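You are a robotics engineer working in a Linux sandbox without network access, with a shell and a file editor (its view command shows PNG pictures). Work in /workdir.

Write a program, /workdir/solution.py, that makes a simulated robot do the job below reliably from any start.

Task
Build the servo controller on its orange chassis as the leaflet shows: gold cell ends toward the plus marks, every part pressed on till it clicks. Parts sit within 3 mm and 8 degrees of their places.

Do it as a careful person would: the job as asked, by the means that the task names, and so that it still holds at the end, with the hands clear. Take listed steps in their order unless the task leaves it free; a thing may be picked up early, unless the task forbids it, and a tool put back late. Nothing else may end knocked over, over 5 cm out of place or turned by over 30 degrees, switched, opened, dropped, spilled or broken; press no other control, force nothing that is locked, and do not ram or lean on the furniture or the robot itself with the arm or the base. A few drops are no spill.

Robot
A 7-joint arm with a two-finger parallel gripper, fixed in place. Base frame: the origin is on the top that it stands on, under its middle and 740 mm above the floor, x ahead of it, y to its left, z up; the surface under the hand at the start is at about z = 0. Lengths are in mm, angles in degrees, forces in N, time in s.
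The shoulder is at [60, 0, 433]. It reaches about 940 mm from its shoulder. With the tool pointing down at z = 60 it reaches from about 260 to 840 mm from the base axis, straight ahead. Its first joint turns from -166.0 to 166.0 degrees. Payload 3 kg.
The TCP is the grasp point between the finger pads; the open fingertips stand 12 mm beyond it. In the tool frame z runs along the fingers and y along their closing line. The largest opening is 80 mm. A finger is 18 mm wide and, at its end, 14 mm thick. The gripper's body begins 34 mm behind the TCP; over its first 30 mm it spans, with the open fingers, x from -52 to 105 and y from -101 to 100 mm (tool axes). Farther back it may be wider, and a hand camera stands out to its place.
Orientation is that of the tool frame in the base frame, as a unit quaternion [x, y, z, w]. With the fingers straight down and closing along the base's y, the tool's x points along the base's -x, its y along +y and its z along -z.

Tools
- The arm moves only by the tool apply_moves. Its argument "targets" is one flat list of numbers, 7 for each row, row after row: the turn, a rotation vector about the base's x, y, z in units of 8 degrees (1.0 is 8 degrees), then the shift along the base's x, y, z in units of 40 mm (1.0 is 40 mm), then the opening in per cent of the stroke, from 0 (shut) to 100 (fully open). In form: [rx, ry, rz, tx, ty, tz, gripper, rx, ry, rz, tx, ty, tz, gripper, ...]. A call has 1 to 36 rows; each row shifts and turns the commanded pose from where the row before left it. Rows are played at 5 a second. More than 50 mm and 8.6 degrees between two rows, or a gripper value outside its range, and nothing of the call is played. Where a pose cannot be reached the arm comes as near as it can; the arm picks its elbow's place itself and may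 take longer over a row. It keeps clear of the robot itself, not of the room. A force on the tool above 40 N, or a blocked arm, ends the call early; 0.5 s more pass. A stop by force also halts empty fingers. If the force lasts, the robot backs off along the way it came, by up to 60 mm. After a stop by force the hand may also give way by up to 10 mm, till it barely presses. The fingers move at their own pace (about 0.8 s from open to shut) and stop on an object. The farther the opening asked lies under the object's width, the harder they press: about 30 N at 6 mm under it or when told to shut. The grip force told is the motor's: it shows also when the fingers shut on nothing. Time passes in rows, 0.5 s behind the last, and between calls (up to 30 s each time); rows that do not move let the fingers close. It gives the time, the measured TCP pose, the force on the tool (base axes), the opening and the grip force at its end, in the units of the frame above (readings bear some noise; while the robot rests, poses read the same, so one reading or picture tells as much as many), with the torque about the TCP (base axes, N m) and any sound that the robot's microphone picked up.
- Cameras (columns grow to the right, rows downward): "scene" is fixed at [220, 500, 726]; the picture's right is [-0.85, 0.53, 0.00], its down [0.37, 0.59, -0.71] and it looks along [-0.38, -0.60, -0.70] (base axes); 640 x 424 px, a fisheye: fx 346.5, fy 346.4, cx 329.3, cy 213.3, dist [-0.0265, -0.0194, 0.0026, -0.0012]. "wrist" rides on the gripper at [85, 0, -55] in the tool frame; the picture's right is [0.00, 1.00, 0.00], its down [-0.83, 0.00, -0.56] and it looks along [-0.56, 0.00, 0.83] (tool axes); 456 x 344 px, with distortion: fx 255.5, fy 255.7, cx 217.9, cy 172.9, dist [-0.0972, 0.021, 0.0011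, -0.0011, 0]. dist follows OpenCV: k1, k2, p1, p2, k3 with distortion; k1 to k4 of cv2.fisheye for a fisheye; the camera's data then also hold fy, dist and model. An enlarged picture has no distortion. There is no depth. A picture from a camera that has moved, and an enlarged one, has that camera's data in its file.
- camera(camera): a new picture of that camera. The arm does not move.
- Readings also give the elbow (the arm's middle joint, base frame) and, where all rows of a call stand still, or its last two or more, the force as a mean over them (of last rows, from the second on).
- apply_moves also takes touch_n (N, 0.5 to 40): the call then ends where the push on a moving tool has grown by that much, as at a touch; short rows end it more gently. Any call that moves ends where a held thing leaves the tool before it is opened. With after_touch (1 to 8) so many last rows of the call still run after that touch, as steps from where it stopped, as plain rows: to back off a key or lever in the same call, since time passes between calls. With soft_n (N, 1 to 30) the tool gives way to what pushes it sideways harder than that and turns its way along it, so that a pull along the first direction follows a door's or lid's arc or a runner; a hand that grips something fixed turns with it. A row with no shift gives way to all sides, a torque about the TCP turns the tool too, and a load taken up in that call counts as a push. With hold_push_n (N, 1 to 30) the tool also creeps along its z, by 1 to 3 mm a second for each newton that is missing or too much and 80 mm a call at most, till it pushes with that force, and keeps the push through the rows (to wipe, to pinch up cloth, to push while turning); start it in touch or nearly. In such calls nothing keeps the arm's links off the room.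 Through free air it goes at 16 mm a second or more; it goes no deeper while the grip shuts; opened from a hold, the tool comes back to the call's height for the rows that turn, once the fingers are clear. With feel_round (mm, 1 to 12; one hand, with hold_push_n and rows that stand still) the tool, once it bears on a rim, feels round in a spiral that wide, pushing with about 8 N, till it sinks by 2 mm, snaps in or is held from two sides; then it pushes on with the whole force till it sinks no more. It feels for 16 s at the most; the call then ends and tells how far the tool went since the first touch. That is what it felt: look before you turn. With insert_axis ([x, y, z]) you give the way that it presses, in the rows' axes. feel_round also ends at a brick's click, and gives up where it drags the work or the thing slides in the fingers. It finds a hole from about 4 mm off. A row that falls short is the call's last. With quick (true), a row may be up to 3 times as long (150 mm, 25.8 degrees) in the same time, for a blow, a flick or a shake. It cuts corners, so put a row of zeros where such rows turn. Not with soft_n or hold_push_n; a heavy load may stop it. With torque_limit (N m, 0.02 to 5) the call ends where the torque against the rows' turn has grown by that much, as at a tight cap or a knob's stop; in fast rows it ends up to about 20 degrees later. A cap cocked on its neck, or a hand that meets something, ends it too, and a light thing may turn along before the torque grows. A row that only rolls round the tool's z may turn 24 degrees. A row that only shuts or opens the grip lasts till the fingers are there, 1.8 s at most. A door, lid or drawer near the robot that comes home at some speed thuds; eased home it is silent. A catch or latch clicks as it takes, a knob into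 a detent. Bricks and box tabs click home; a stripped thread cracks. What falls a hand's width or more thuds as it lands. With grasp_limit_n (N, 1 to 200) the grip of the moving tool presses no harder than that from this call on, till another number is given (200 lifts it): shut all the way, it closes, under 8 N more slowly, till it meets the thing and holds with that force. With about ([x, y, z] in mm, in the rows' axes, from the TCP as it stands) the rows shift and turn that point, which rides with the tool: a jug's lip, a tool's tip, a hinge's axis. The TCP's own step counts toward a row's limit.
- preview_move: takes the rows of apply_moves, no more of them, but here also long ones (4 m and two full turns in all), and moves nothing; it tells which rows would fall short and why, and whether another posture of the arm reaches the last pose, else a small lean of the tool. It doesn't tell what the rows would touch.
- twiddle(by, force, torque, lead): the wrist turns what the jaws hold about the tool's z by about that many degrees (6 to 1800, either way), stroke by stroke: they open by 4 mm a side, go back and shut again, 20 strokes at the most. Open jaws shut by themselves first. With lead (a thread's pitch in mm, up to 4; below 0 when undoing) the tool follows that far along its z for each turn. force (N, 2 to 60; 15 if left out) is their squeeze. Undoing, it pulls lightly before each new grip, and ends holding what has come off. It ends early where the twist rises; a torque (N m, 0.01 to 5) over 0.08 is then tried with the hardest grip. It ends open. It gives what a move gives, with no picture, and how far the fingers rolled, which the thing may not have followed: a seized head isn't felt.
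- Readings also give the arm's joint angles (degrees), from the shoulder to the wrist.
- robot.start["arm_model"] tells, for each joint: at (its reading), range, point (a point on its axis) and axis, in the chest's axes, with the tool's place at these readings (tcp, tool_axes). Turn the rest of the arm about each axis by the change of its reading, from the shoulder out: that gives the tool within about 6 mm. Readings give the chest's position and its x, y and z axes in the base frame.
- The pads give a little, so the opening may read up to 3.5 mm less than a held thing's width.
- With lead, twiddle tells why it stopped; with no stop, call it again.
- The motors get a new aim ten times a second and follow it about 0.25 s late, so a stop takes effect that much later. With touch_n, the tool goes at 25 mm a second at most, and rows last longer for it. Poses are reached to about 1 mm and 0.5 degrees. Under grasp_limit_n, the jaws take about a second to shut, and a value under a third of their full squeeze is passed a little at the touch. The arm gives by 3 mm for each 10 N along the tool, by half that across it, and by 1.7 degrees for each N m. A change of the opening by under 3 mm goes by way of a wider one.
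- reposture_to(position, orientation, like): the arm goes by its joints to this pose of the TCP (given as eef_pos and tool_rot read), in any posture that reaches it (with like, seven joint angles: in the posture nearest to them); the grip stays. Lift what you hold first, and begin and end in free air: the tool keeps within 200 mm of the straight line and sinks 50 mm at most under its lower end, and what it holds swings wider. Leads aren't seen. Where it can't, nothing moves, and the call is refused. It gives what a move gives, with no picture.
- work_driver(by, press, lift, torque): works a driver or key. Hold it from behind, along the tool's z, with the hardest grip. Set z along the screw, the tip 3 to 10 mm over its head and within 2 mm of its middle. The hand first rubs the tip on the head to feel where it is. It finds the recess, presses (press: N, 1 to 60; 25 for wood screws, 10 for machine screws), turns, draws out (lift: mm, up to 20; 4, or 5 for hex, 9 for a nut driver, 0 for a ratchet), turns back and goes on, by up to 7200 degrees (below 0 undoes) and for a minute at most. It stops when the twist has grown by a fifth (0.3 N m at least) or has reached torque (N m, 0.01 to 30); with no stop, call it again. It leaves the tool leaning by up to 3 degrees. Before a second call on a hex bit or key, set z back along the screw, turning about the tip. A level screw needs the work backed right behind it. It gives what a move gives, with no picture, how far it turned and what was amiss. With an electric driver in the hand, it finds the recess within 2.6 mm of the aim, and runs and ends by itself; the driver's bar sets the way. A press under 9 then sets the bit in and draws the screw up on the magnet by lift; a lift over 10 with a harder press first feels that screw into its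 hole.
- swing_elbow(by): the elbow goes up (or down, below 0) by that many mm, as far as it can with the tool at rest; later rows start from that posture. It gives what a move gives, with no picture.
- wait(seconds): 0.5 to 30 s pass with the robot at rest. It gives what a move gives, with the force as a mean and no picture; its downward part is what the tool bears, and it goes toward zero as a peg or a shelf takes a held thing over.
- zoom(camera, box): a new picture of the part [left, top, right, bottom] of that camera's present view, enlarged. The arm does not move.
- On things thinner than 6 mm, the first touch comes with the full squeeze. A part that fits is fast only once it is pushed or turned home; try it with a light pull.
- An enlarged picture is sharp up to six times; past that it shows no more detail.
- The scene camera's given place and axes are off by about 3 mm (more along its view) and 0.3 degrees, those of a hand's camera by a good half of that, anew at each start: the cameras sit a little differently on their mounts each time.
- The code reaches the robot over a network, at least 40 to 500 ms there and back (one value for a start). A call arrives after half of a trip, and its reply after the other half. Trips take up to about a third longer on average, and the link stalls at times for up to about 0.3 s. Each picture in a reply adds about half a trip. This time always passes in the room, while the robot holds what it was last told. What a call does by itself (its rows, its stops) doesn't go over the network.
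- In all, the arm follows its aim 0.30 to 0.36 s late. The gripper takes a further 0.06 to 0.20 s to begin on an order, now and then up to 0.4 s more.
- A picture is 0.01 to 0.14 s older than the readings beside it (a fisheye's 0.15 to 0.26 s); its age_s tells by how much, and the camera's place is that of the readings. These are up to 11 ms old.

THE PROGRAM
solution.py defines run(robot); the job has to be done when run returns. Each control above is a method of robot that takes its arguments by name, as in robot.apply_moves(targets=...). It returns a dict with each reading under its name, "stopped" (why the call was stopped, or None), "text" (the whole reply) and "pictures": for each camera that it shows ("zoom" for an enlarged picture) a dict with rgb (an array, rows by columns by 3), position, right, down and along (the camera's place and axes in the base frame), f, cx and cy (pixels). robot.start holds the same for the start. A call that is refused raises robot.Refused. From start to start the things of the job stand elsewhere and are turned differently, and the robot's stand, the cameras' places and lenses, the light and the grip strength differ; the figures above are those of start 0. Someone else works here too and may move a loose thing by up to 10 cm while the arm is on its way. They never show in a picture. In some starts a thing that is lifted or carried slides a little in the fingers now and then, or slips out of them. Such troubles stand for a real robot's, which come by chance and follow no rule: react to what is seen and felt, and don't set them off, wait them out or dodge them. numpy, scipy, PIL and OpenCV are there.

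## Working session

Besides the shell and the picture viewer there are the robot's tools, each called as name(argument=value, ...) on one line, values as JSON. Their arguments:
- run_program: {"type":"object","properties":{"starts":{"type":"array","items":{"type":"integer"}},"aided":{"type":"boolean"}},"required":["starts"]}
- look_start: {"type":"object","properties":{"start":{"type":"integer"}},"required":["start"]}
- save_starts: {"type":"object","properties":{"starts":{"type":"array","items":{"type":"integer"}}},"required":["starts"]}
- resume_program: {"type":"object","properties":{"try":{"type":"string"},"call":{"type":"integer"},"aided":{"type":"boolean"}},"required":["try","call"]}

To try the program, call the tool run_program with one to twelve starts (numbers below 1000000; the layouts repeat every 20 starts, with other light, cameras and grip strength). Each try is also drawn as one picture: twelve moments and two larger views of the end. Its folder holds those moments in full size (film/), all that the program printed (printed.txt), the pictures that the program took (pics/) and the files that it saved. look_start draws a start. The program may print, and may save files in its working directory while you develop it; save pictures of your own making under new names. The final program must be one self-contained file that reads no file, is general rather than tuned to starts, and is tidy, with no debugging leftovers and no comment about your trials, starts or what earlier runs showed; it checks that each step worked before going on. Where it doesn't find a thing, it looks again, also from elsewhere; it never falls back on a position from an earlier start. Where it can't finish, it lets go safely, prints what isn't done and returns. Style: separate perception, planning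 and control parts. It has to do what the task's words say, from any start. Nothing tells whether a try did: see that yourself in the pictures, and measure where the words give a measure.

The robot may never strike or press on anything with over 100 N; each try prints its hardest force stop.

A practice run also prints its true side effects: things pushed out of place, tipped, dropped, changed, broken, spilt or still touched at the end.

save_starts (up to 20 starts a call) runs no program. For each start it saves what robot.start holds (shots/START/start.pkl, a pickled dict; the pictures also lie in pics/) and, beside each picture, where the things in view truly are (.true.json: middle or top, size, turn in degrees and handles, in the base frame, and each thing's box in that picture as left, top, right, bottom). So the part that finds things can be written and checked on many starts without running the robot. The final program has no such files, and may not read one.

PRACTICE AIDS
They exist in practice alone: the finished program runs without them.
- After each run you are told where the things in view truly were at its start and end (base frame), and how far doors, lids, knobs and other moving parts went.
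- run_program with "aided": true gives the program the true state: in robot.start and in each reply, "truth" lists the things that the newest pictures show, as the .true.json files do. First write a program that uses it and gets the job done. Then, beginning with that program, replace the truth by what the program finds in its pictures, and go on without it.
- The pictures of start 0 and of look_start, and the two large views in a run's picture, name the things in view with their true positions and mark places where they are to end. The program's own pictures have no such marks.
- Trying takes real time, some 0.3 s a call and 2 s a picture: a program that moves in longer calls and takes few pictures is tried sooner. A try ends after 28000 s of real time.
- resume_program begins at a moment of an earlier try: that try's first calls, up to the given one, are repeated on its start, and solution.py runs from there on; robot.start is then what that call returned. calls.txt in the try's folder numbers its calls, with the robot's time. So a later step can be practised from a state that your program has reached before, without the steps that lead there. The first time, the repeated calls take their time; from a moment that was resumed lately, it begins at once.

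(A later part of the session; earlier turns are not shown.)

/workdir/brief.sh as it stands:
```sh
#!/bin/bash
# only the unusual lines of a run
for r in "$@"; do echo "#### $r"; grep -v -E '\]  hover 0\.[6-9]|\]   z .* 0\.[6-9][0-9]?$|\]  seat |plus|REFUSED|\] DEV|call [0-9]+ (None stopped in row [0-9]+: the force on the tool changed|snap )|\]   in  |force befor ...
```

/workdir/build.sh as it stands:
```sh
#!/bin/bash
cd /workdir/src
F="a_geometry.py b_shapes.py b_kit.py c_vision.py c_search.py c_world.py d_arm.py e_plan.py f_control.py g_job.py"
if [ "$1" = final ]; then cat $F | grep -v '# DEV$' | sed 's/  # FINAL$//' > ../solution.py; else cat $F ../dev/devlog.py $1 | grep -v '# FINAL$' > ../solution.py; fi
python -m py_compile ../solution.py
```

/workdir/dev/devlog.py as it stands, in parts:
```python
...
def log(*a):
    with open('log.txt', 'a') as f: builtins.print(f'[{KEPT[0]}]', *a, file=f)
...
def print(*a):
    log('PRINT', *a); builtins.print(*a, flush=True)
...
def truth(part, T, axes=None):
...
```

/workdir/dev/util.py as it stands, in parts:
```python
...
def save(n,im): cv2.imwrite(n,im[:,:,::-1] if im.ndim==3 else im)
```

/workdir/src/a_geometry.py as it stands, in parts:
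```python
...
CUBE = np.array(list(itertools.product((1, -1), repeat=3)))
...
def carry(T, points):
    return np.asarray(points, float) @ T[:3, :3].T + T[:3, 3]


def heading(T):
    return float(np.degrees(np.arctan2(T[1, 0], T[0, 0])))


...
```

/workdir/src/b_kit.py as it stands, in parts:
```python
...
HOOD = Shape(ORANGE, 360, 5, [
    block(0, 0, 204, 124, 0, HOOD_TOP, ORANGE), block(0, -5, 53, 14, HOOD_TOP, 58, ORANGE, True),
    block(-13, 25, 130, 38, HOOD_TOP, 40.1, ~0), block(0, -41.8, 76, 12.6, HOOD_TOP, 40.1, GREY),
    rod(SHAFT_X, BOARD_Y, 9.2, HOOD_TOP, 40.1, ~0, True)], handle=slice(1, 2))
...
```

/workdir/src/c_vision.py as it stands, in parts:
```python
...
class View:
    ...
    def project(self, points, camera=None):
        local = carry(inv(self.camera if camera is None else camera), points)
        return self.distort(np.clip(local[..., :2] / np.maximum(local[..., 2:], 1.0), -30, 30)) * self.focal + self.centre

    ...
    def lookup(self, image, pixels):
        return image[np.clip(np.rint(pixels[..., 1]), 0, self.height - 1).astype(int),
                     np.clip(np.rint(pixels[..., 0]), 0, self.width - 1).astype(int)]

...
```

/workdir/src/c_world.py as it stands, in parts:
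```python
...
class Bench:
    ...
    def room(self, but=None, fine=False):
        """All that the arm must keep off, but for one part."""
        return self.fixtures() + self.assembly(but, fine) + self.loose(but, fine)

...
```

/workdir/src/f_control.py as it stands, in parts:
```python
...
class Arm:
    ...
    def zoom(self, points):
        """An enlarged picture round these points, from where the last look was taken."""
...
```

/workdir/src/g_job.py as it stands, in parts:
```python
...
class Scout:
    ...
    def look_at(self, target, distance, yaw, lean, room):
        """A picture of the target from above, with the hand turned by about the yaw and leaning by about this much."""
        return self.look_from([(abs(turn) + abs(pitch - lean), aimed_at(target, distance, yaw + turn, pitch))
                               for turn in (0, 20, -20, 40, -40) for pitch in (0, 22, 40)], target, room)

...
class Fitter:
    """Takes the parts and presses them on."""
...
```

```bash
cd /workdir; W=130 N=14 ./brief.sh 042_start6{2,4,6,7,8,9} | grep -v -E 'seek|^$|is built|short|TRUTH'; cat >> dev/devlog.py <<'E'
_fit_plain = Fitter.fit
def _fit_checked(self, part):
    if part.shape is HOOD:
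        b = self.bench
        if self.scout.look_at(carry(b.chassis, (0, -10, 30)), 300, heading(self.arm.tool) + 180, 0, b.room()):
            v = self.arm.zoom(carry(b.chassis, CUBE * (100, 60, 5) + (0, 0, 35)))
            xy = np.stack(np.meshgrid(np.arange(-105, 105, .5), np.arange(62, -64, -.5), 36.), -1)[:, :, 0]
            cv2.imwrite('cells.png', v.lookup(v.rgb, v.project(carry(b.chassis, xy)))[..., ::-1])
            bad = [(p.name, truth(p, p.place)) for p in b.parts if p.fitted]
            log('CHECK', ' '.join(t.split(']')[0].replace('T[', '(') + ')' for n, t in bad))
    _fit_plain(self, part)
Fitter.fit = _fit_checked
E
./build.sh; sed -i 's/|park at/|park at|CHECK/' brief.sh
```

```text
#### 042_start62
main@73 display@123 driver@171 relay@210 fuse@281 terminal@327 t t buzzer@387 first@432 second@503 
[112]   z [-0.2  0.   0.2] 0.0
[114]  hover 0.0 30 80 [-91.  25.   3. 154. -53.   2. -16.] T[-43.2  84.1  -0. ] yaw -102.2 tilt 2
[114] PRINT The second cell is not where it was.
[123]   inspect 0.92 [  99.7 -266.6    8.9] tilt 2 T[ 0.3 -0.4  0.1] yaw -0.0 tilt 2 cpu 52
hood@586 knob@640 
#### 042_start64
main@90 
[72]   inspect 0.85 [267.4 388.7   8.6] tilt 0 T[-0.4  0.3  0.4] yaw 0.0 tilt 0 cpu 27
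[78]     call 121 None stopped in row 3: the held thing left the tool; the commanded pose is now the measured one [1.  0.3 0.5]
[78] PRINT Trouble with the main board: the arm was stopped on its way.
[78] PRINT The main board is no longer in the fingers.
[88]   inspect 0.83 [392.5 219.1  26.8] tilt 2 T[ 0.5 -0.1 -0.8] yaw -0.2 tilt 0 cpu 49
display@181 driver@230 relay@281 fuse@328 t terminal@405 t t t t buzzer@473 first@516 second@565 
[148]     call 581 None stopped in row 3: the held thing left the tool; the commanded pose is now the measured one [0.4 0.  0.2]
[148] PRINT Trouble with the second cell: the arm was stopped on its way.
#### 042_start66
main@103 display@176 driver@224 relay@271 t t fuse@330 t terminal@382 t t t t buzzer@451 first@497 second@568 hood@618 knob@666 
#### 042_start67
main@112 
[89]   inspect 0.37 [-99.  462.1  30.1] tilt 178 T[ 696.  -729.1   -1.1] yaw 108.5 tilt 0 cpu 40
[99]   inspect 0.28 [292.1 -17.2  68.3] tilt 18 T[ 304.9 -249.8  -39.3] yaw 13.5 tilt 0 cpu 68
[108]   inspect 0.93 [ 596.5 -266.7   29.7] tilt 0 T[ 0.5 -0.3 -0.7] yaw -0.4 tilt 0 cpu 83
display@219 driver@290 relay@338 t t t fuse@403 terminal@474 buzzer@521 first@569 second@620 hood@668 knob@719 
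#### 042_start68
main@99 t display@155 
[79]   shut 25.0 [ 0.1  0.3 -0.4] [-0.9 -0.2  0. ] [0. 0. 0.] 0.57 T[ 1.1  0.3 -0.6] yaw -0.2 tilt 0 in tool [-1.2  0.  15.8] -90.
driver@226 
[87]  hover 0.0 15 37 [  6.  48.  50. 134. -76.  36.  61.] T[33.3 57.8  0.5] yaw -10.4 tilt 0
[87] PRINT The driver module is not where it was.
[96]   inspect 0.87 [281.2 476.5  10.9] tilt 0 T[-0.2 -0.5  0.1] yaw -0.1 tilt 0 cpu 40
relay@293 t fuse@347 terminal@419 buzzer@470 
[128]  hover 0.54 61 31 [ 45.  31.  22. 140. -48.  16.  18.] T[ 0.  -0.4 -0.1] yaw -0.0 tilt 0
[132]   shut 14.3 [ 0.2 -0.2 -0.5] [ 0.   0.1 -0. ] [-0.  0.  0.] 0.57 T[0.6 0.  0.1] yaw -0.0 tilt 0 in tool [-0.3 -0.  25.4] -89
first@517 second@564 hood@641 knob@690 
#### 042_start69
[64] found main board 0.63 [594.1   4.7] -143 T[-1.1  1.3  0.5] yaw 1.8 tilt 0
main@95 display@145 
[76]   shut 27.3 [ 0.4  0.1 -0. ] [ 0.3 -0.1 -0. ] [-0.1 -0.  -0. ] 0.59 T[-0.1  0.5 -0.1] yaw 0.3 tilt 0 in tool [-0.  -0.  20.9]
[76]     call 193 snap, pop None [0.1 0.6 3.7]
driver@204 relay@257 fuse@308 
[94]   shut 8.7 [0.2 0.3 0.2] [0.2 0.3 0. ] [-0. -0. -0.] 0.41 T[0.9 0.4 0. ] yaw -0.0 tilt 0 in tool [ 2.3 -0.  14.3] 90.0
terminal@382 buzzer@433 first@478 second@527 hood@601 knob@650 
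```

run_program(starts=[70,71,72,73,74,75,76,77,78,79], aided=true)

```text
start 70: the program ran to its end; ended at 1231 s after 729 calls; force stops 0; side effects: none; picture: runs/043_start70/film.png
truly, at the start (base frame, mm): main board middle [214.0, 331.0, 26.0], turned 165.0 degrees; display module middle [424.0, 202.0, 9.0], turned -79.0 degrees; driver module middle [365.0, -16.0, 11.0], turned -76.0 degrees; relay middle [344.0, 231.0, 11.0], turned -50.0 degrees; terminal block middle [405.0, 47.0, 10.0], turned -168.0 degrees; buzzer middle [433.0, 90.0, 9.0], turned 89.0 degrees; lithium cell middle [408.0, -81.0, 9.0], turned 171.0 degrees; controller hood middle [373.0, -251.0, 29.0], turned 63.0 degrees; servo controller leaflet middle [586.0, 50.0, 133.0], turned -90.0 degrees; counterweight middle [365.0, 525.0, 7.0], turned -90.0 degrees; joint servo middle [282.0, 480.0, 16.0], turned 96.0 degrees; joint servo middle [278.0, 545.0, 16.0], turned -84.0 degrees; thumb nut middle [200.0, 465.0, 7.0], turned -90.0 degrees
truly, at the end (base frame, mm): main board middle [294.0, 50.0, 49.0], turned -90.0 degrees; display module middle [294.0, 110.0, 42.0], turned 90.0 degrees; driver module middle [294.0, 79.0, 43.0], turned -90.0 degrees; relay middle [294.0, 53.0, 44.0], turned 90.0 degrees; fuse middle [294.0, 31.0, 43.0], turned -90.0 degrees; terminal block middle [294.0, 9.0, 43.0], turned -90.0 degrees; controller hood middle [270.0, 50.0, 52.0], turned -90.0 degrees; knob middle [294.0, -17.0, 74.0], turned 101.0 degrees; cell rest middle [195.0, -130.0, 7.0], turned -90.0 degrees; servo controller leaflet middle [586.0, 50.0, 133.0], turned -90.0 degrees
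truly, parts that move: lower arm link turns from -20 (shut) to 40 (open) degrees: 25 at the start, 25 to 25 on the way, 25 at the end; arm turret turns from -135 (shut) to 45 (open) degrees: -90 at the start, -90 to -90 on the way, -90 at the end; forearm link turns from -30 (shut) to 45 (open) degrees: 25 at the start, 25 to 25 on the way, 25 at the end
The servo controller is built.

start 71: the program ran to its end; ended at 1363 s after 778 calls; force stops 0; side effects: none; picture: runs/043_start71/film.png
truly, at the start (base frame, mm): main board middle [412.0, -173.0, 26.0], turned 59.0 degrees; display module middle [695.0, 46.0, 9.0], turned 14.0 degrees; driver module middle [394.0, 220.0, 11.0], turned -88.0 degrees; relay middle [321.0, 222.0, 11.0], turned 20.0 degrees; fuse middle [569.0, 1.0, 10.0], turned 75.0 degrees; terminal block middle [478.0, 134.0, 10.0], turned 6.0 degrees; buzzer middle [507.0, 94.0, 9.0], turned 105.0 degrees; lithium cell middle [98.0, -255.0, 9.0], turned 118.0 degrees; lithium cell middle [281.0, -145.0, 9.0], turned -129.0 degrees; controller hood middle [209.0, -363.0, 29.0], turned -142.0 degrees; knob middle [175.0, -219.0, 9.0], turned -160.0 degrees; thumb nut middle [612.0, 329.0, 7.0], turned -135.0 degrees; index pin middle [658.0, 382.0, 33.0], turned -135.0 degrees; joint servo middle [680.0, 281.0, 16.0], turned 51.0 degrees; pin stand middle [658.0, 382.0, 11.0], turned -135.0 degrees; joint servo middle [723.0, 330.0, 16.0], turned -129.0 degrees
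truly, at the end (base frame, mm): main board middle [385.0, -31.0, 49.0], turned -135.0 degrees; display module middle [427.0, 11.0, 42.0], turned 45.0 degrees; driver module middle [405.0, -11.0, 43.0], turned -135.0 degrees; relay middle [387.0, -29.0, 44.0], turned 45.0 degrees; fuse middle [371.0, -45.0, 43.0], turned 45.0 degrees; terminal block middle [356.0, -60.0, 43.0], turned 46.0 degrees; controller hood middle [368.0, -14.0, 52.0], turned -135.0 degrees; knob middle [337.0, -79.0, 74.0], turned 121.0 degrees; cell rest middle [187.0, -88.0, 7.0], turned -135.0 degrees; servo controller leaflet middle [591.0, -238.0, 133.0], turned -135.0 degrees
The driver module is not where it was.
The servo controller is built.

start 72: the program ran to its end; ended at 1235 s after 793 calls; force stops 0; side effects: none; picture: runs/043_start72/film.png
truly, at the start (base frame, mm): main board middle [628.0, 77.0, 26.0], turned 152.0 degrees; display module middle [349.0, 164.0, 9.0], turned -82.0 degrees; driver module middle [284.0, 65.0, 11.0], turned -29.0 degrees; relay middle [490.0, -66.0, 11.0], turned 170.0 degrees; fuse middle [449.0, -6.0, 10.0], turned -55.0 degrees; terminal block middle [542.0, -76.0, 10.0], turned -158.0 degrees; buzzer middle [441.0, 56.0, 9.0], turned 161.0 degrees; lithium cell middle [-40.0, -156.0, 9.0], turned -53.0 degrees; lithium cell middle [46.0, -215.0, 9.0], turned -177.0 degrees; controller hood middle [146.0, -420.0, 29.0], turned 110.0 degrees; knob middle [-5.0, -294.0, 9.0], turned 99.0 degrees; servo controller leaflet middle [520.0, -308.0, 133.0], turned -135.0 degrees; cell rest middle [117.0, -159.0, 7.0], turned -135.0 degrees
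truly, at the end (base frame, mm): main board middle [314.0, -102.0, 49.0], turned -135.0 degrees; display module middle [356.0, -59.0, 42.0], turned -135.0 degrees; driver module middle [334.0, -81.0, 43.0], turned 45.0 degrees; relay middle [316.0, -100.0, 44.0], turned 45.0 degrees; fuse middle [301.0, -115.0, 43.0], turned -135.0 degrees; terminal block middle [285.0, -131.0, 43.0], turned 45.0 degrees; controller hood middle [297.0, -85.0, 52.0], turned -135.0 degrees; knob middle [267.0, -149.0, 74.0], turned 7.0 degrees; cell rest middle [117.0, -159.0, 7.0], turned -135.0 degrees; servo controller leaflet middle [520.0, -308.0, 133.0], turned -135.0 degrees
The servo controller is built.

start 73: the program ran to its end; ended at 1314 s after 797 calls; force stops 0; side effects: none; picture: runs/043_start73/film.png
truly, at the start (base frame, mm): main board middle [410.0, 362.0, 26.0], turned -104.0 degrees; display module middle [313.0, 414.0, 9.0], turned 41.0 degrees; driver module middle [361.0, 180.0, 11.0], turned 172.0 degrees; relay middle [231.0, 325.0, 11.0], turned -140.0 degrees; terminal block middle [117.0, 302.0, 10.0], turned -169.0 degrees; buzzer middle [289.0, 465.0, 9.0], turned 53.0 degrees; lithium cell middle [450.0, 81.0, 9.0], turned -103.0 degrees; lithium cell middle [397.0, 112.0, 9.0], turned -87.0 degrees; controller hood middle [356.0, -136.0, 29.0], turned -96.0 degrees; knob middle [243.0, -106.0, 9.0], turned 39.0 degrees; servo controller leaflet middle [592.0, 109.0, 133.0], turned -92.0 degrees
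truly, at the end (base frame, mm): main board middle [294.0, 150.0, 49.0], turned -90.0 degrees; display module middle [294.0, 210.0, 42.0], turned 90.0 degrees; driver module middle [294.0, 179.0, 43.0], turned 90.0 degrees; relay middle [294.0, 153.0, 44.0], turned -90.0 degrees; fuse middle [294.0, 131.0, 43.0], turned 90.0 degrees; terminal block middle [294.0, 109.0, 43.0], turned -90.0 degrees; controller hood middle [270.0, 150.0, 52.0], turned -90.0 degrees; knob middle [294.0, 83.0, 74.0], turned -51.0 degrees; cell rest middle [195.0, -30.0, 7.0], turned -90.0 degrees; servo controller leaflet middle [593.0, 110.0, 133.0], turned -91.0 degrees
truly, parts that move: forearm link turns from -30 (shut) to 45 (open) degrees: 25 at the start, 25 to 25 on the way, 25 at the end; lower arm link turns from -20 (shut) to 40 (open) degrees: 25 at the start, 25 to 25 on the way, 25 at the end; arm turret turns from -135 (shut) to 45 (open) degrees: -90 at the start, -90 to -90 on the way, -90 at the end
The driver module is not where it was.
Trouble with the hood: the arm was stopped: the held thing left the tool; the commanded pose is now the measured one.
The hood is no longer in the fingers.
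The servo controller is built.

start 74: the program ran to its end; ended at 1006 s after 712 calls; force stops 0; side effects: none; picture: runs/043_start74/film.png
truly, at the start (base frame, mm): main board middle [341.0, 471.0, 26.0], turned 94.0 degrees; display module middle [170.0, 320.0, 9.0], turned 102.0 degrees; driver module middle [447.0, 138.0, 11.0], turned 62.0 degrees; relay middle [338.0, 347.0, 11.0], turned 29.0 degrees; fuse middle [430.0, 192.0, 10.0], turned -81.0 degrees; terminal block middle [290.0, 288.0, 10.0], turned 7.0 degrees; buzzer middle [372.0, 276.0, 9.0], turned -168.0 degrees; lithium cell middle [314.0, -231.0, 9.0], turned 90.0 degrees; lithium cell middle [472.0, -177.0, 9.0], turned -41.0 degrees; controller hood middle [365.0, -33.0, 29.0], turned -175.0 degrees; knob middle [337.0, -162.0, 9.0], turned -4.0 degrees; thumb nut middle [200.0, 565.0, 7.0], turned -90.0 degrees; joint servo middle [282.0, 580.0, 16.0], turned 96.0 degrees; index pin middle [195.0, 635.0, 33.0], turned -90.0 degrees; pin stand middle [195.0, 635.0, 11.0], turned -90.0 degrees; joint servo middle [278.0, 645.0, 16.0], turned -84.0 degrees
truly, at the end (base frame, mm): main board middle [294.0, 150.0, 49.0], turned -90.0 degrees; display module middle [294.0, 210.0, 42.0], turned 90.0 degrees; driver module middle [294.0, 179.0, 43.0], turned 90.0 degrees; relay middle [294.0, 153.0, 44.0], turned -90.0 degrees; fuse middle [294.0, 131.0, 43.0], turned -90.0 degrees; terminal block middle [294.0, 109.0, 43.0], turned -90.0 degrees; controller hood middle [270.0, 150.0, 52.0], turned -90.0 degrees; knob middle [294.0, 83.0, 74.0], turned -52.0 degrees; cell rest middle [195.0, -30.0, 7.0], turned -90.0 degrees; servo controller leaflet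 middle [592.0, 146.0, 133.0], turned -92.0 degrees
Could not look at [258. 149.]: there is no clear way for the arm
The servo controller is built.

start 75: the simulator could not run this start; take another

start 76: the program ran to its end; ended at 1099 s after 780 calls; force stops 0; side effects: none; picture: runs/043_start76/film.png
truly, at the start (base frame, mm): main board middle [403.0, 367.0, 26.0], turned 3.0 degrees; display module middle [320.0, 232.0, 9.0], turned 144.0 degrees; driver module middle [417.0, 91.0, 11.0], turned -164.0 degrees; relay middle [113.0, 259.0, 11.0], turned 79.0 degrees; fuse middle [209.0, 182.0, 10.0], turned -165.0 degrees; terminal block middle [440.0, 186.0, 10.0], turned -1.0 degrees; buzzer middle [290.0, 302.0, 9.0], turned -6.0 degrees; lithium cell middle [204.0, -114.0, 13.0], turned -89.0 degrees; lithium cell middle [344.0, -125.0, 9.0], turned -9.0 degrees; controller hood middle [379.0, -319.0, 29.0], turned -120.0 degrees; servo controller leaflet middle [587.0, 84.0, 133.0], turned -92.0 degrees; counterweight middle [365.0, 525.0, 7.0], turned -90.0 degrees; joint servo middle [282.0, 480.0, 16.0], turned 96.0 degrees
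truly, at the end (base frame, mm): main board middle [294.0, 50.0, 49.0], turned -90.0 degrees; display module middle [294.0, 110.0, 42.0], turned -90.0 degrees; driver module middle [294.0, 79.0, 43.0], turned -90.0 degrees; relay middle [294.0, 53.0, 44.0], turned -90.0 degrees; fuse middle [294.0, 31.0, 43.0], turned 90.0 degrees; terminal block middle [294.0, 9.0, 43.0], turned 90.0 degrees; controller hood middle [270.0, 50.0, 52.0], turned -90.0 degrees; knob middle [294.0, -17.0, 74.0], turned -31.0 degrees; cell rest middle [227.0, -114.0, 7.0], turned -89.0 degrees; servo controller leaflet middle [587.0, 84.0, 133.0], turned -92.0 degrees
truly, parts that move: forearm link turns from -30 (shut) to 45 (open) degrees: 25 at the start, 25 to 25 on the way, 25 at the end; lower arm link turns from -20 (shut) to 40 (open) degrees: 25 at the start, 25 to 25 on the way, 25 at the end
Could not look at [258.  49.]: there is no clear way for the arm
Could not look at [258.  49.]: there is no clear way for the arm
The main board is not where it was.
The servo controller is built.

start 77: the program ran to its end; ended at 980 s after 712 calls; force stops 0; side effects: none; picture: runs/043_start77/film.png
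truly, at the start (base frame, mm): main board middle [437.0, 540.0, 26.0], turned 90.0 degrees; display module middle [365.0, 274.0, 9.0], turned -13.0 degrees; driver module middle [289.0, 482.0, 11.0], turned -12.0 degrees; relay middle [369.0, 517.0, 11.0], turned 5.0 degrees; fuse middle [402.0, 137.0, 10.0], turned 49.0 degrees; terminal block middle [401.0, 382.0, 10.0], turned -150.0 degrees; buzzer middle [425.0, 333.0, 9.0], turned -50.0 degrees; lithium cell middle [277.0, 92.0, 9.0], turned -167.0 degrees; lithium cell middle [396.0, 179.0, 9.0], turned 5.0 degrees; controller hood middle [457.0, -90.0, 29.0], turned -104.0 degrees; knob middle [323.0, 31.0, 9.0], turned 16.0 degrees; servo controller leaflet middle [586.0, 250.0, 133.0], turned -90.0 degrees; cell rest middle [195.0, 70.0, 7.0], turned -90.0 degrees
truly, at the end (base frame, mm): main board middle [294.0, 250.0, 49.0], turned -90.0 degrees; display module middle [294.0, 310.0, 42.0], turned 90.0 degrees; driver module middle [294.0, 279.0, 43.0], turned -90.0 degrees; relay middle [294.0, 253.0, 44.0], turned -90.0 degrees; fuse middle [294.0, 231.0, 43.0], turned 90.0 degrees; terminal block middle [294.0, 209.0, 43.0], turned 91.0 degrees; controller hood middle [270.0, 250.0, 52.0], turned -90.0 degrees; knob middle [294.0, 183.0, 74.0], turned -71.0 degrees; cell rest middle [195.0, 70.0, 7.0], turned -90.0 degrees; servo controller leaflet middle [586.0, 250.0, 133.0], turned -90.0 degrees
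Could not look at [ 119. -335.]: there is no clear way for the arm
Trouble with the hood: the arm was stopped: the held thing left the tool; the commanded pose is now the measured one.
The hood is no longer in the fingers.
The servo controller is built.

start 78: the program ran to its end; ended at 1121 s after 765 calls; force stops 0; side effects: none; picture: runs/043_start78/film.png
truly, at the start (base frame, mm): main board middle [677.0, 234.0, 26.0], turned -143.0 degrees; display module middle [447.0, 277.0, 9.0], turned -33.0 degrees; driver module middle [443.0, 417.0, 11.0], turned 49.0 degrees; relay middle [500.0, 44.0, 11.0], turned 34.0 degrees; fuse middle [436.0, 214.0, 10.0], turned 52.0 degrees; terminal block middle [418.0, -75.0, 10.0], turned 113.0 degrees; buzzer middle [560.0, 113.0, 9.0], turned 4.0 degrees; lithium cell middle [193.0, -1.0, 13.0], turned -142.0 degrees; lithium cell middle [282.0, -81.0, 9.0], turned -158.0 degrees; controller hood middle [214.0, -286.0, 29.0], turned -69.0 degrees; knob middle [373.0, -125.0, 9.0], turned -88.0 degrees; thumb nut middle [612.0, 400.0, 7.0], turned -135.0 degrees; index pin middle [658.0, 453.0, 33.0], turned -135.0 degrees; joint servo middle [680.0, 352.0, 16.0], turned 51.0 degrees; pin stand middle [658.0, 453.0, 11.0], turned -135.0 degrees
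truly, at the end (base frame, mm): main board middle [385.0, 40.0, 49.0], turned -135.0 degrees; display module middle [427.0, 82.0, 42.0], turned -135.0 degrees; driver module middle [405.0, 60.0, 43.0], turned 45.0 degrees; relay middle [387.0, 42.0, 44.0], turned 45.0 degrees; fuse middle [371.0, 26.0, 43.0], turned 45.0 degrees; terminal block middle [356.0, 11.0, 43.0], turned 45.0 degrees; controller hood middle [368.0, 57.0, 52.0], turned -135.0 degrees; knob middle [337.0, -8.0, 74.0], turned -179.0 degrees; cell rest middle [202.0, -24.0, 7.0], turned -158.0 degrees; servo controller leaflet middle [592.0, -176.0, 133.0], turned -133.0 degrees
truly, parts that move: forearm link turns from -30 (shut) to 45 (open) degrees: 25 at the start, 25 to 25 on the way, 25 at the end
The main board is not where it was.
The servo controller is built.

start 79: the program ran to its end; ended at 1290 s after 725 calls; force stops 0; side effects: none; picture: runs/043_start79/film.png
truly, at the start (base frame, mm): main board middle [665.0, -37.0, 26.0], turned -126.0 degrees; display module middle [474.0, -104.0, 9.0], turned -159.0 degrees; driver module middle [399.0, 32.0, 11.0], turned -116.0 degrees; relay middle [503.0, -13.0, 11.0], turned 119.0 degrees; terminal block middle [541.0, 162.0, 10.0], turned 72.0 degrees; buzzer middle [402.0, 98.0, 9.0], turned 24.0 degrees; lithium cell middle [333.0, -208.0, 9.0], turned -29.0 degrees; lithium cell middle [88.0, -255.0, 9.0], turned 35.0 degrees; controller hood middle [199.0, -358.0, 29.0], turned 37.0 degrees; knob middle [21.0, -340.0, 9.0], turned -84.0 degrees; servo controller leaflet middle [494.0, -332.0, 133.0], turned -134.0 degrees; joint servo middle [610.0, 211.0, 16.0], turned 51.0 degrees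; thumb nut middle [541.0, 258.0, 7.0], turned -135.0 degrees; counterweight middle [700.0, 184.0, 7.0], turned -135.0 degrees; index pin middle [587.0, 311.0, 33.0], turned -135.0 degrees; joint servo middle [653.0, 259.0, 16.0], turned -129.0 degrees
truly, at the end (base frame, mm): main board middle [314.0, -102.0, 49.0], turned -135.0 degrees; display module middle [356.0, -59.0, 42.0], turned -135.0 degrees; driver module middle [334.0, -81.0, 43.0], turned -135.0 degrees; relay middle [316.0, -100.0, 44.0], turned 45.0 degrees; fuse middle [301.0, -115.0, 43.0], turned -135.0 degrees; terminal block middle [285.0, -131.0, 43.0], turned -136.0 degrees; controller hood middle [297.0, -85.0, 52.0], turned -135.0 degrees; knob middle [267.0, -149.0, 74.0], turned 143.0 degrees; cell rest middle [117.0, -159.0, 7.0], turned -135.0 degrees; servo controller leaflet middle [494.0, -332.0, 133.0], turned -134.0 degrees
truly, parts that move: forearm link turns from -30 (shut) to 45 (open) degrees: 25 at the start, 25 to 25 on the way, 25 at the end; arm turret turns from -135 (shut) to 45 (open) degrees: -90 at the start, -90 to -90 on the way, -90 at the end
The servo controller is built.
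```

```bash
cd /workdir; ls; ls runs | tail -20; cat build.sh; wc -l src/*
```

```text
__pycache__
brief.sh
build.sh
dbrief.sh
dev
m_scene.png
pics
res.sh
runs
shots
solution.py
src
src_bak1
src_bak2
src_bak3
src_bak4
src_bak5
src_bak6
start0
041_start62
041_start63
041_start64
041_start65
042_start62
042_start64
042_start66
042_start67
042_start68
042_start69
043_start70
043_start71
043_start72
043_start73
043_start74
043_start75
043_start76
043_start77
043_start78
043_start79
#!/bin/bash
cd /workdir/src
F="a_geometry.py b_shapes.py b_kit.py c_vision.py c_search.py c_world.py d_arm.py e_plan.py f_control.py g_job.py"
if [ "$1" = final ]; then cat $F | grep -v '# DEV$' | sed 's/  # FINAL$//' > ../solution.py; else cat $F ../dev/devlog.py $1 | grep -v '# FINAL$' > ../solution.py; fi
python -m py_compile ../solution.py
   161 src/a_geometry.py
    92 src/b_kit.py
   132 src/b_shapes.py
   215 src/c_search.py
   205 src/c_vision.py
   135 src/c_world.py
   186 src/d_arm.py
   326 src/e_plan.py
   120 src/f_control.py
   420 src/g_job.py
  1992 total
```

```bash
cd /workdir; cat brief.sh; for f in runs/043_start7*; do echo $f; grep CHECK $f/log.txt | cut -c1-600; done
```

```text
#!/bin/bash
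# only the unusual lines of a run
for r in "$@"; do echo "#### $r"; grep -v -E '\]  hover 0\.[6-9]|\]   z .* 0\.[6-9][0-9]?$|\]  seat |plus|REFUSED|\] DEV|call [0-9]+ (None stopped in row [0-9]+: the force on the tool changed|snap )|\]   in  |force before|\]   press .* 1$|\]   shut.* 0\.[6-9][0-9]? |found .* 0\.[7-9][0-9]? |^  |   hold|\] chassis|park at|CHECK' runs/$r/log.txt | cut -c1-${W:-170} | awk '/\] == /{printf "%s ", $3"@"$NF; p=1; next} /\]   touch/{printf "t "; p=1; next} {if(p)print ""; p=0; print}' | head -${N:-30}; echo; done
runs/043_start70
[147] CHECK (-0.1 -0.4  0.3) ( 0.  -0.4  0.5) (-0.  -0.4 -0.6) (-0.1 -0.4  0.3) (-0.1 -0.4  0.3) (-0.2 -0.1  0.1) (-0.1 -0.3 -0.2) ( 0.  -0.4 -1.2) (-0.2 -0.4 -0.2)
runs/043_start71
[130] CHECK ( 0.3 -0.   0.7) (-0.1 -0.5  0.8) (-0.2 -0.5 -0.2) ( 0.2 -0.1  0.7) (-0.2 -0.6  0.7) (0.5 0.2 0.5) (-0.  -0.6  0.1) ( 0.1 -0.5  0.2) (-0.4  0.1  0.2)
runs/043_start72
[137] CHECK ( 0.1 -0.2  0.5) (-0.4  0.4  0.7) (-0.4  0.3 -0.4) (-0.  -0.3  0.5) (0.5 0.2 0.5) ( 0.3 -0.1  0.3) (-0.4  0.1 -0. ) (-0.3  0.3 -1. ) ( 0.4 -0.2 -1. )
runs/043_start73
[157] CHECK ( 0.1 -0.1  0.5) ( 0.  -0.1  0.7) ( 0.1 -0.1 -0.4) ( 0.1 -0.1  0.5) ( 0.1 -0.1  0.5) (0.1 0.2 0.3) ( 0.1 -0.2 -0. ) ( 0.  -0.3  0. ) ( 0.1 -0.3  0. )
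runs/043_start74
[120] CHECK ( 0.1 -0.   0.5) ( 0.1 -0.   0.6) ( 0.1 -0.  -0.4) ( 0.1 -0.   0.5) ( 0.1 -0.   0.5) (0.1 0.3 0.3) ( 0.1 -0.  -0.1) ( 0.1 -0.1 -0. ) ( 0.1 -0.1 -0. )
runs/043_start75
runs/043_start76
[178] CHECK ( 0.  -0.2  0.7) ( 0.3 -0.2  0.8) ( 0.2 -0.2 -0.2) ( 0.  -0.2  0.7) (-0.1 -0.2  0.7) (-0.2  0.1  0.5) (0.  0.1 0.1) ( 0.3 -0.   0.2) (-0.2 -0.  -0.8)
runs/043_start77
[124] CHECK ( 0.2 -0.1  0.5) ( 0.1 -0.1  0.6) ( 0.1 -0.1 -0.4) ( 0.2 -0.1  0.5) ( 0.2 -0.1  0.5) (0.2 0.2 0.3) ( 0.2 -0.1 -0.1) ( 0.1 -0.2 -1. ) ( 0.2 -0.2 -1. )
runs/043_start78
[140] CHECK (0.4 0.4 0.3) ( 0.  -0.   0.4) (-0.1 -0.1 -0.6) (0.3 0.2 0.3) (-0.1 -0.2  0.3) (0.7 0.6 0.1) ( 0.  -0.2 -0.3) ( 0.2 -0.1 -0.2) (-0.3 -0.6 -0.2)
runs/043_start79
[122] CHECK ( 0.  -0.1  0.7) (-0.4  0.5  0.8) (-0.5  0.4 -0.2) (-0.1 -0.2  0.7) (0.5 0.3 0.7) (0.2 0.1 0.5) (-0.4  0.3  0.1) (-0.3  0.4  0.2) ( 0.3 -0.1  0.2)
```

```bash
cd /workdir; python - <<'E'
from PIL import Image
import glob
fs=sorted(glob.glob('runs/043_start7*/cells.png'))
ims=[Image.open(f) for f in fs]
print([i.size for i in ims])
w,h=ims[0].size
s=min(1,500/w)
w2,h2=int(w*s),int(h*s)
sh=Image.new('RGB',(w2*3,h2*3))
for k,i in enumerate(ims): sh.paste(i.resize((w2,h2)),((k%3)*w2,(k//3)*h2))
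sh.save('dev/m.png')
E
./brief.sh runs/043_start7* 2>/dev/null | head -5; N=25 ./brief.sh 043_start70 043_start71 043_start72 043_start73 043_start74 043_start76 043_start77 043_start78 043_start79
```

```text
[(420, 252), (420, 252), (420, 252), (420, 252), (420, 252), (420, 252), (420, 252), (420, 252), (420, 252)]
#### runs/043_start70

#### runs/043_start71

#### runs/043_start72
#### 043_start70
main@90 display@142 driver@213 t t relay@298 fuse@337 terminal@408 buzzer@456 first@502 second@551 hood@622 knob@683 
[159] PRINT The servo controller is built.

#### 043_start71
main@72 t t t display@165 driver@234 
[69]   z [ 0. -0.  0.] 0.0
[71]  hover 0.0 6 37 [  6.  28.  16. 148. -53.   9. -18.] T[-37.7  50.1   0.8] yaw 9.2 tilt 0
[71] PRINT The driver module is not where it was.
[72]   seek driver module [(0.67, array([359., 266.,  10.])), (0.6, array([394., 221.,  10.])), (0.32, array([671., 395.,  10.]))]
[80]   inspect 0.86 [355.6 271.3  11.2] tilt 0 T[ 0.4 -0.3 -0.2] yaw -0.3 tilt 0 cpu 37
relay@312 t t t t t t fuse@392 terminal@439 t t t t buzzer@510 
[110]   shut 14.8 [-0.4  0.  -0. ] [0.1 0.1 0. ] [-0. -0.  0.] 0.59 T[ 1.  -0.  -0.2] yaw 0.0 tilt 0 in tool [ 0.3  0.  19.9] -112.3
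first@555 second@603 hood@677 knob@733 
[142] PRINT The servo controller is built.

#### 043_start72
main@95 display@146 t t driver@203 relay@252 t t fuse@315 terminal@364 t t buzzer@445 first@491 t t t t t t second@605 hood@677 knob@746 
[153] PRINT The servo controller is built.

#### 043_start73
main@116 t t display@180 t driver@232 
[98]  hover 0.15 15 37 [-31.  36.  44. 151. -86.  24. -80.] T[50.6 12.8  0.6] yaw 10.4 tilt 0
[98] PRINT The driver module is not where it was.
[99]   seek driver module [(0.6, array([408., 181.,  10.])), (0.6, array([361., 180.,  10.])), (0.57, array([417., 202.,  10.]))]
[107]   inspect 0.82 [411.5 192.6  11.3] tilt 0 T[ 0.5  0.4 -0.3] yaw 0.2 tilt 0 cpu 25
relay@303 fuse@350 t terminal@403 t buzzer@478 
[141]   z [-0.  -0.3  0.4] 0.57
first@525 second@579 hood@628 
[163]     call 651 None the held thing left the tool; the commanded pose is now the measured one [ 0.3  0.2 -0.8]
[163] PRINT Trouble with the hood: the arm was stopped: the held thing left the tool; the commanded pose is now the measured one.
[163] PRINT The hood is no longer in the fingers.
[164] TRUTH [('controller hood', array([251. , 142.3,  29. ]), 0)]
[165]   seek hood [(0.75, array([395., -47.,  29.])), (0.7, array([ 391., -163.,   29.])), (0.66, array([391., -97.,  29.]))]
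[173]   inspect 0.93 [ 411.5 -101.5   30.3] tilt 0 T[ 0.5  0.5 -1.3] yaw 0.5 tilt 0 cpu 61
knob@725 
[185]     call 770 snap, pop None [0.3 0.3 2.3]
[185]   press hood [-0.5  0.4  0.5] [-1.1  0.6  7.4] 0
[185]   press knob [0.3 0.4 0.5] [ 1.  -0.5  4.9] 0
[185] PRINT The servo controller is built.

#### 043_start74
[11] PRINT Could not look at [258. 149.]: there is no clear way for the arm
main@77 display@130 driver@179 relay@249 t t t t fuse@319 terminal@391 buzzer@465 first@511 second@561 hood@610 knob@665 
[132] PRINT The servo controller is built.

#### 043_start76
[7] PRINT Could not look at [258.  49.]: there is no clear way for the arm
[10] PRINT Could not look at [258.  49.]: there is no clear way for the arm
[81] found main board 0.66 [400.2 368.7] 4 T[ 2.8 -1.7  0.5] yaw -0.9 tilt 0
main@103 
[83]  hover 0.08 31 71 [  31.   35.   12.  132.  -26.   16. -117.] T[-65.2  63.3   0.7] yaw 3.1 tilt 0
[83] PRINT The main board is not where it was.
[84]   seek main board [(0.9, array([350., 428.,  26.])), (0.6, array([400., 369.,  26.])), (0.31, array([442., 194.,  25.]))]
[92]   inspect 0.67 [335.5 431.6  27.2] tilt 1 T[-0.5  0.4 -1.2] yaw 0.1 tilt 0 cpu 26
[93]   seek main board [(0.6, array([400., 369.,  26.])), (0.35, array([441., 190.,  26.])), (0.31, array([442., 194.,  25.]))]
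[101]   inspect 0.7 [334.7 431.6  27.6] tilt 2 T[ 0.3  0.4 -1.6] yaw -0.0 tilt 0 cpu 41
[102]   seek main board [(0.35, array([441., 190.,  26.])), (0.31, array([442., 194.,  25.])), (0.22, array([437., 182.,  26.]))]
[103]   seek main board [(0.35, array([441., 190.,  26.])), (0.31, array([442., 194.,  25.])), (0.23, array([434., 178.,  26.]))]
[104]   seek main board [(0.35, array([441., 190.,  26.])), (0.31, array([442., 194.,  25.])), (0.23, array([434., 178.,  26.]))]
display@202 driver@251 relay@299 fuse@370 
[142]  hover 0.53 25 35 [ 13.  35.  37. 147. -80.  20.  19.] T[1.  0.  0.5] yaw -1.9 tilt 0
terminal@441 t buzzer@494 first@541 second@590 hood@668 knob@727 t 
[190] PRINT The servo controller is built.

#### 043_start77
[3] PRINT Could not look at [ 119. -335.]: there is no clear way for the arm
[56] found main board 0.61 [437.  537.6] -90 T[0.  2.4 0.5] yaw 179.8 tilt 0
main@85 
[58]  hover 0.53 44 71 [ 45.  50.  10.  98. -15.  33. -26.] T[0.  2.4 0.5] yaw 179.8 tilt 0
[60]   z [ 0.1 -0.1 -0.2] 0.53
[62]   shut 55.2 [ 0.1  0.3 -0.4] [-0.1  2.6 -0. ] [  -0.    0. -180.] 0.52 T[ 0.   0.4 -0.5] yaw 0.5 tilt 0 in tool [-2.3  0.  13.4] 180.0
display@134 driver@182 relay@229 t t fuse@285 terminal@332 buzzer@380 first@424 second@497 hood@571 
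[130]     call 591 None the held thing left the tool; the commanded pose is now the measured one [ 0.2  1.2 -0.3]
[130] PRINT Trouble with the hood: the arm was stopped: the held thing left the tool; the commanded pose is now the measured one.
[130] PRINT The hood is no longer in the fingers.
[131] TRUTH []
[132]   seek hood [(0.87, array([ 432., -140.,   29.])), (0.8, array([448., -59.,  29.])), (0.6, array([456., -94.,  29.]))]
[140]   inspect 0.95 [451.6 -89.1  29.3] tilt 0 T[ 0.4  0.1 -0.3] yaw -0.0 tilt 0 cpu 53
knob@665 
[152] PRINT The servo controller is built.

#### 043_start78
main@83 
[55]  hover 0.09 31 71 [ 24.  50.  -4.  97.   5.  33. -21.] T[-91.4 -18.3   0.3] yaw 1.0 tilt 0
[55] PRINT The main board is not where it was.
[56]   seek main board [(0.89, array([587., 211.,  26.])), (0.6, array([678., 233.,  26.])), (0.15, array([765., 320.,  26.]))]
[64]   inspect 0.81 [587.5 214.3  25.3] tilt 1 T[-0.5  0.7  0.7] yaw 0.3 tilt 0 cpu 24
t display@159 driver@207 relay@255 t t t fuse@341 terminal@388 t t t t t t buzzer@466 first@510 second@582 
[130]   shut 17.3 [ 0.4 -0.2 -0.1] [12.2  5.3  0. ] [ -0.  -0. 180.] 0.51 T[-14.6  -0.2   6.6] yaw -179.9 tilt 0 in tool [13.  -0.  15.6] 0.0
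hood@660 knob@719 
[152] PRINT The servo controller is built.

#### 043_start79
main@80 display@140 driver@187 relay@235 t t t t t fuse@311 terminal@379 t buzzer@434 first@477 second@549 hood@620 knob@677 
[134] PRINT The servo controller is built.
```

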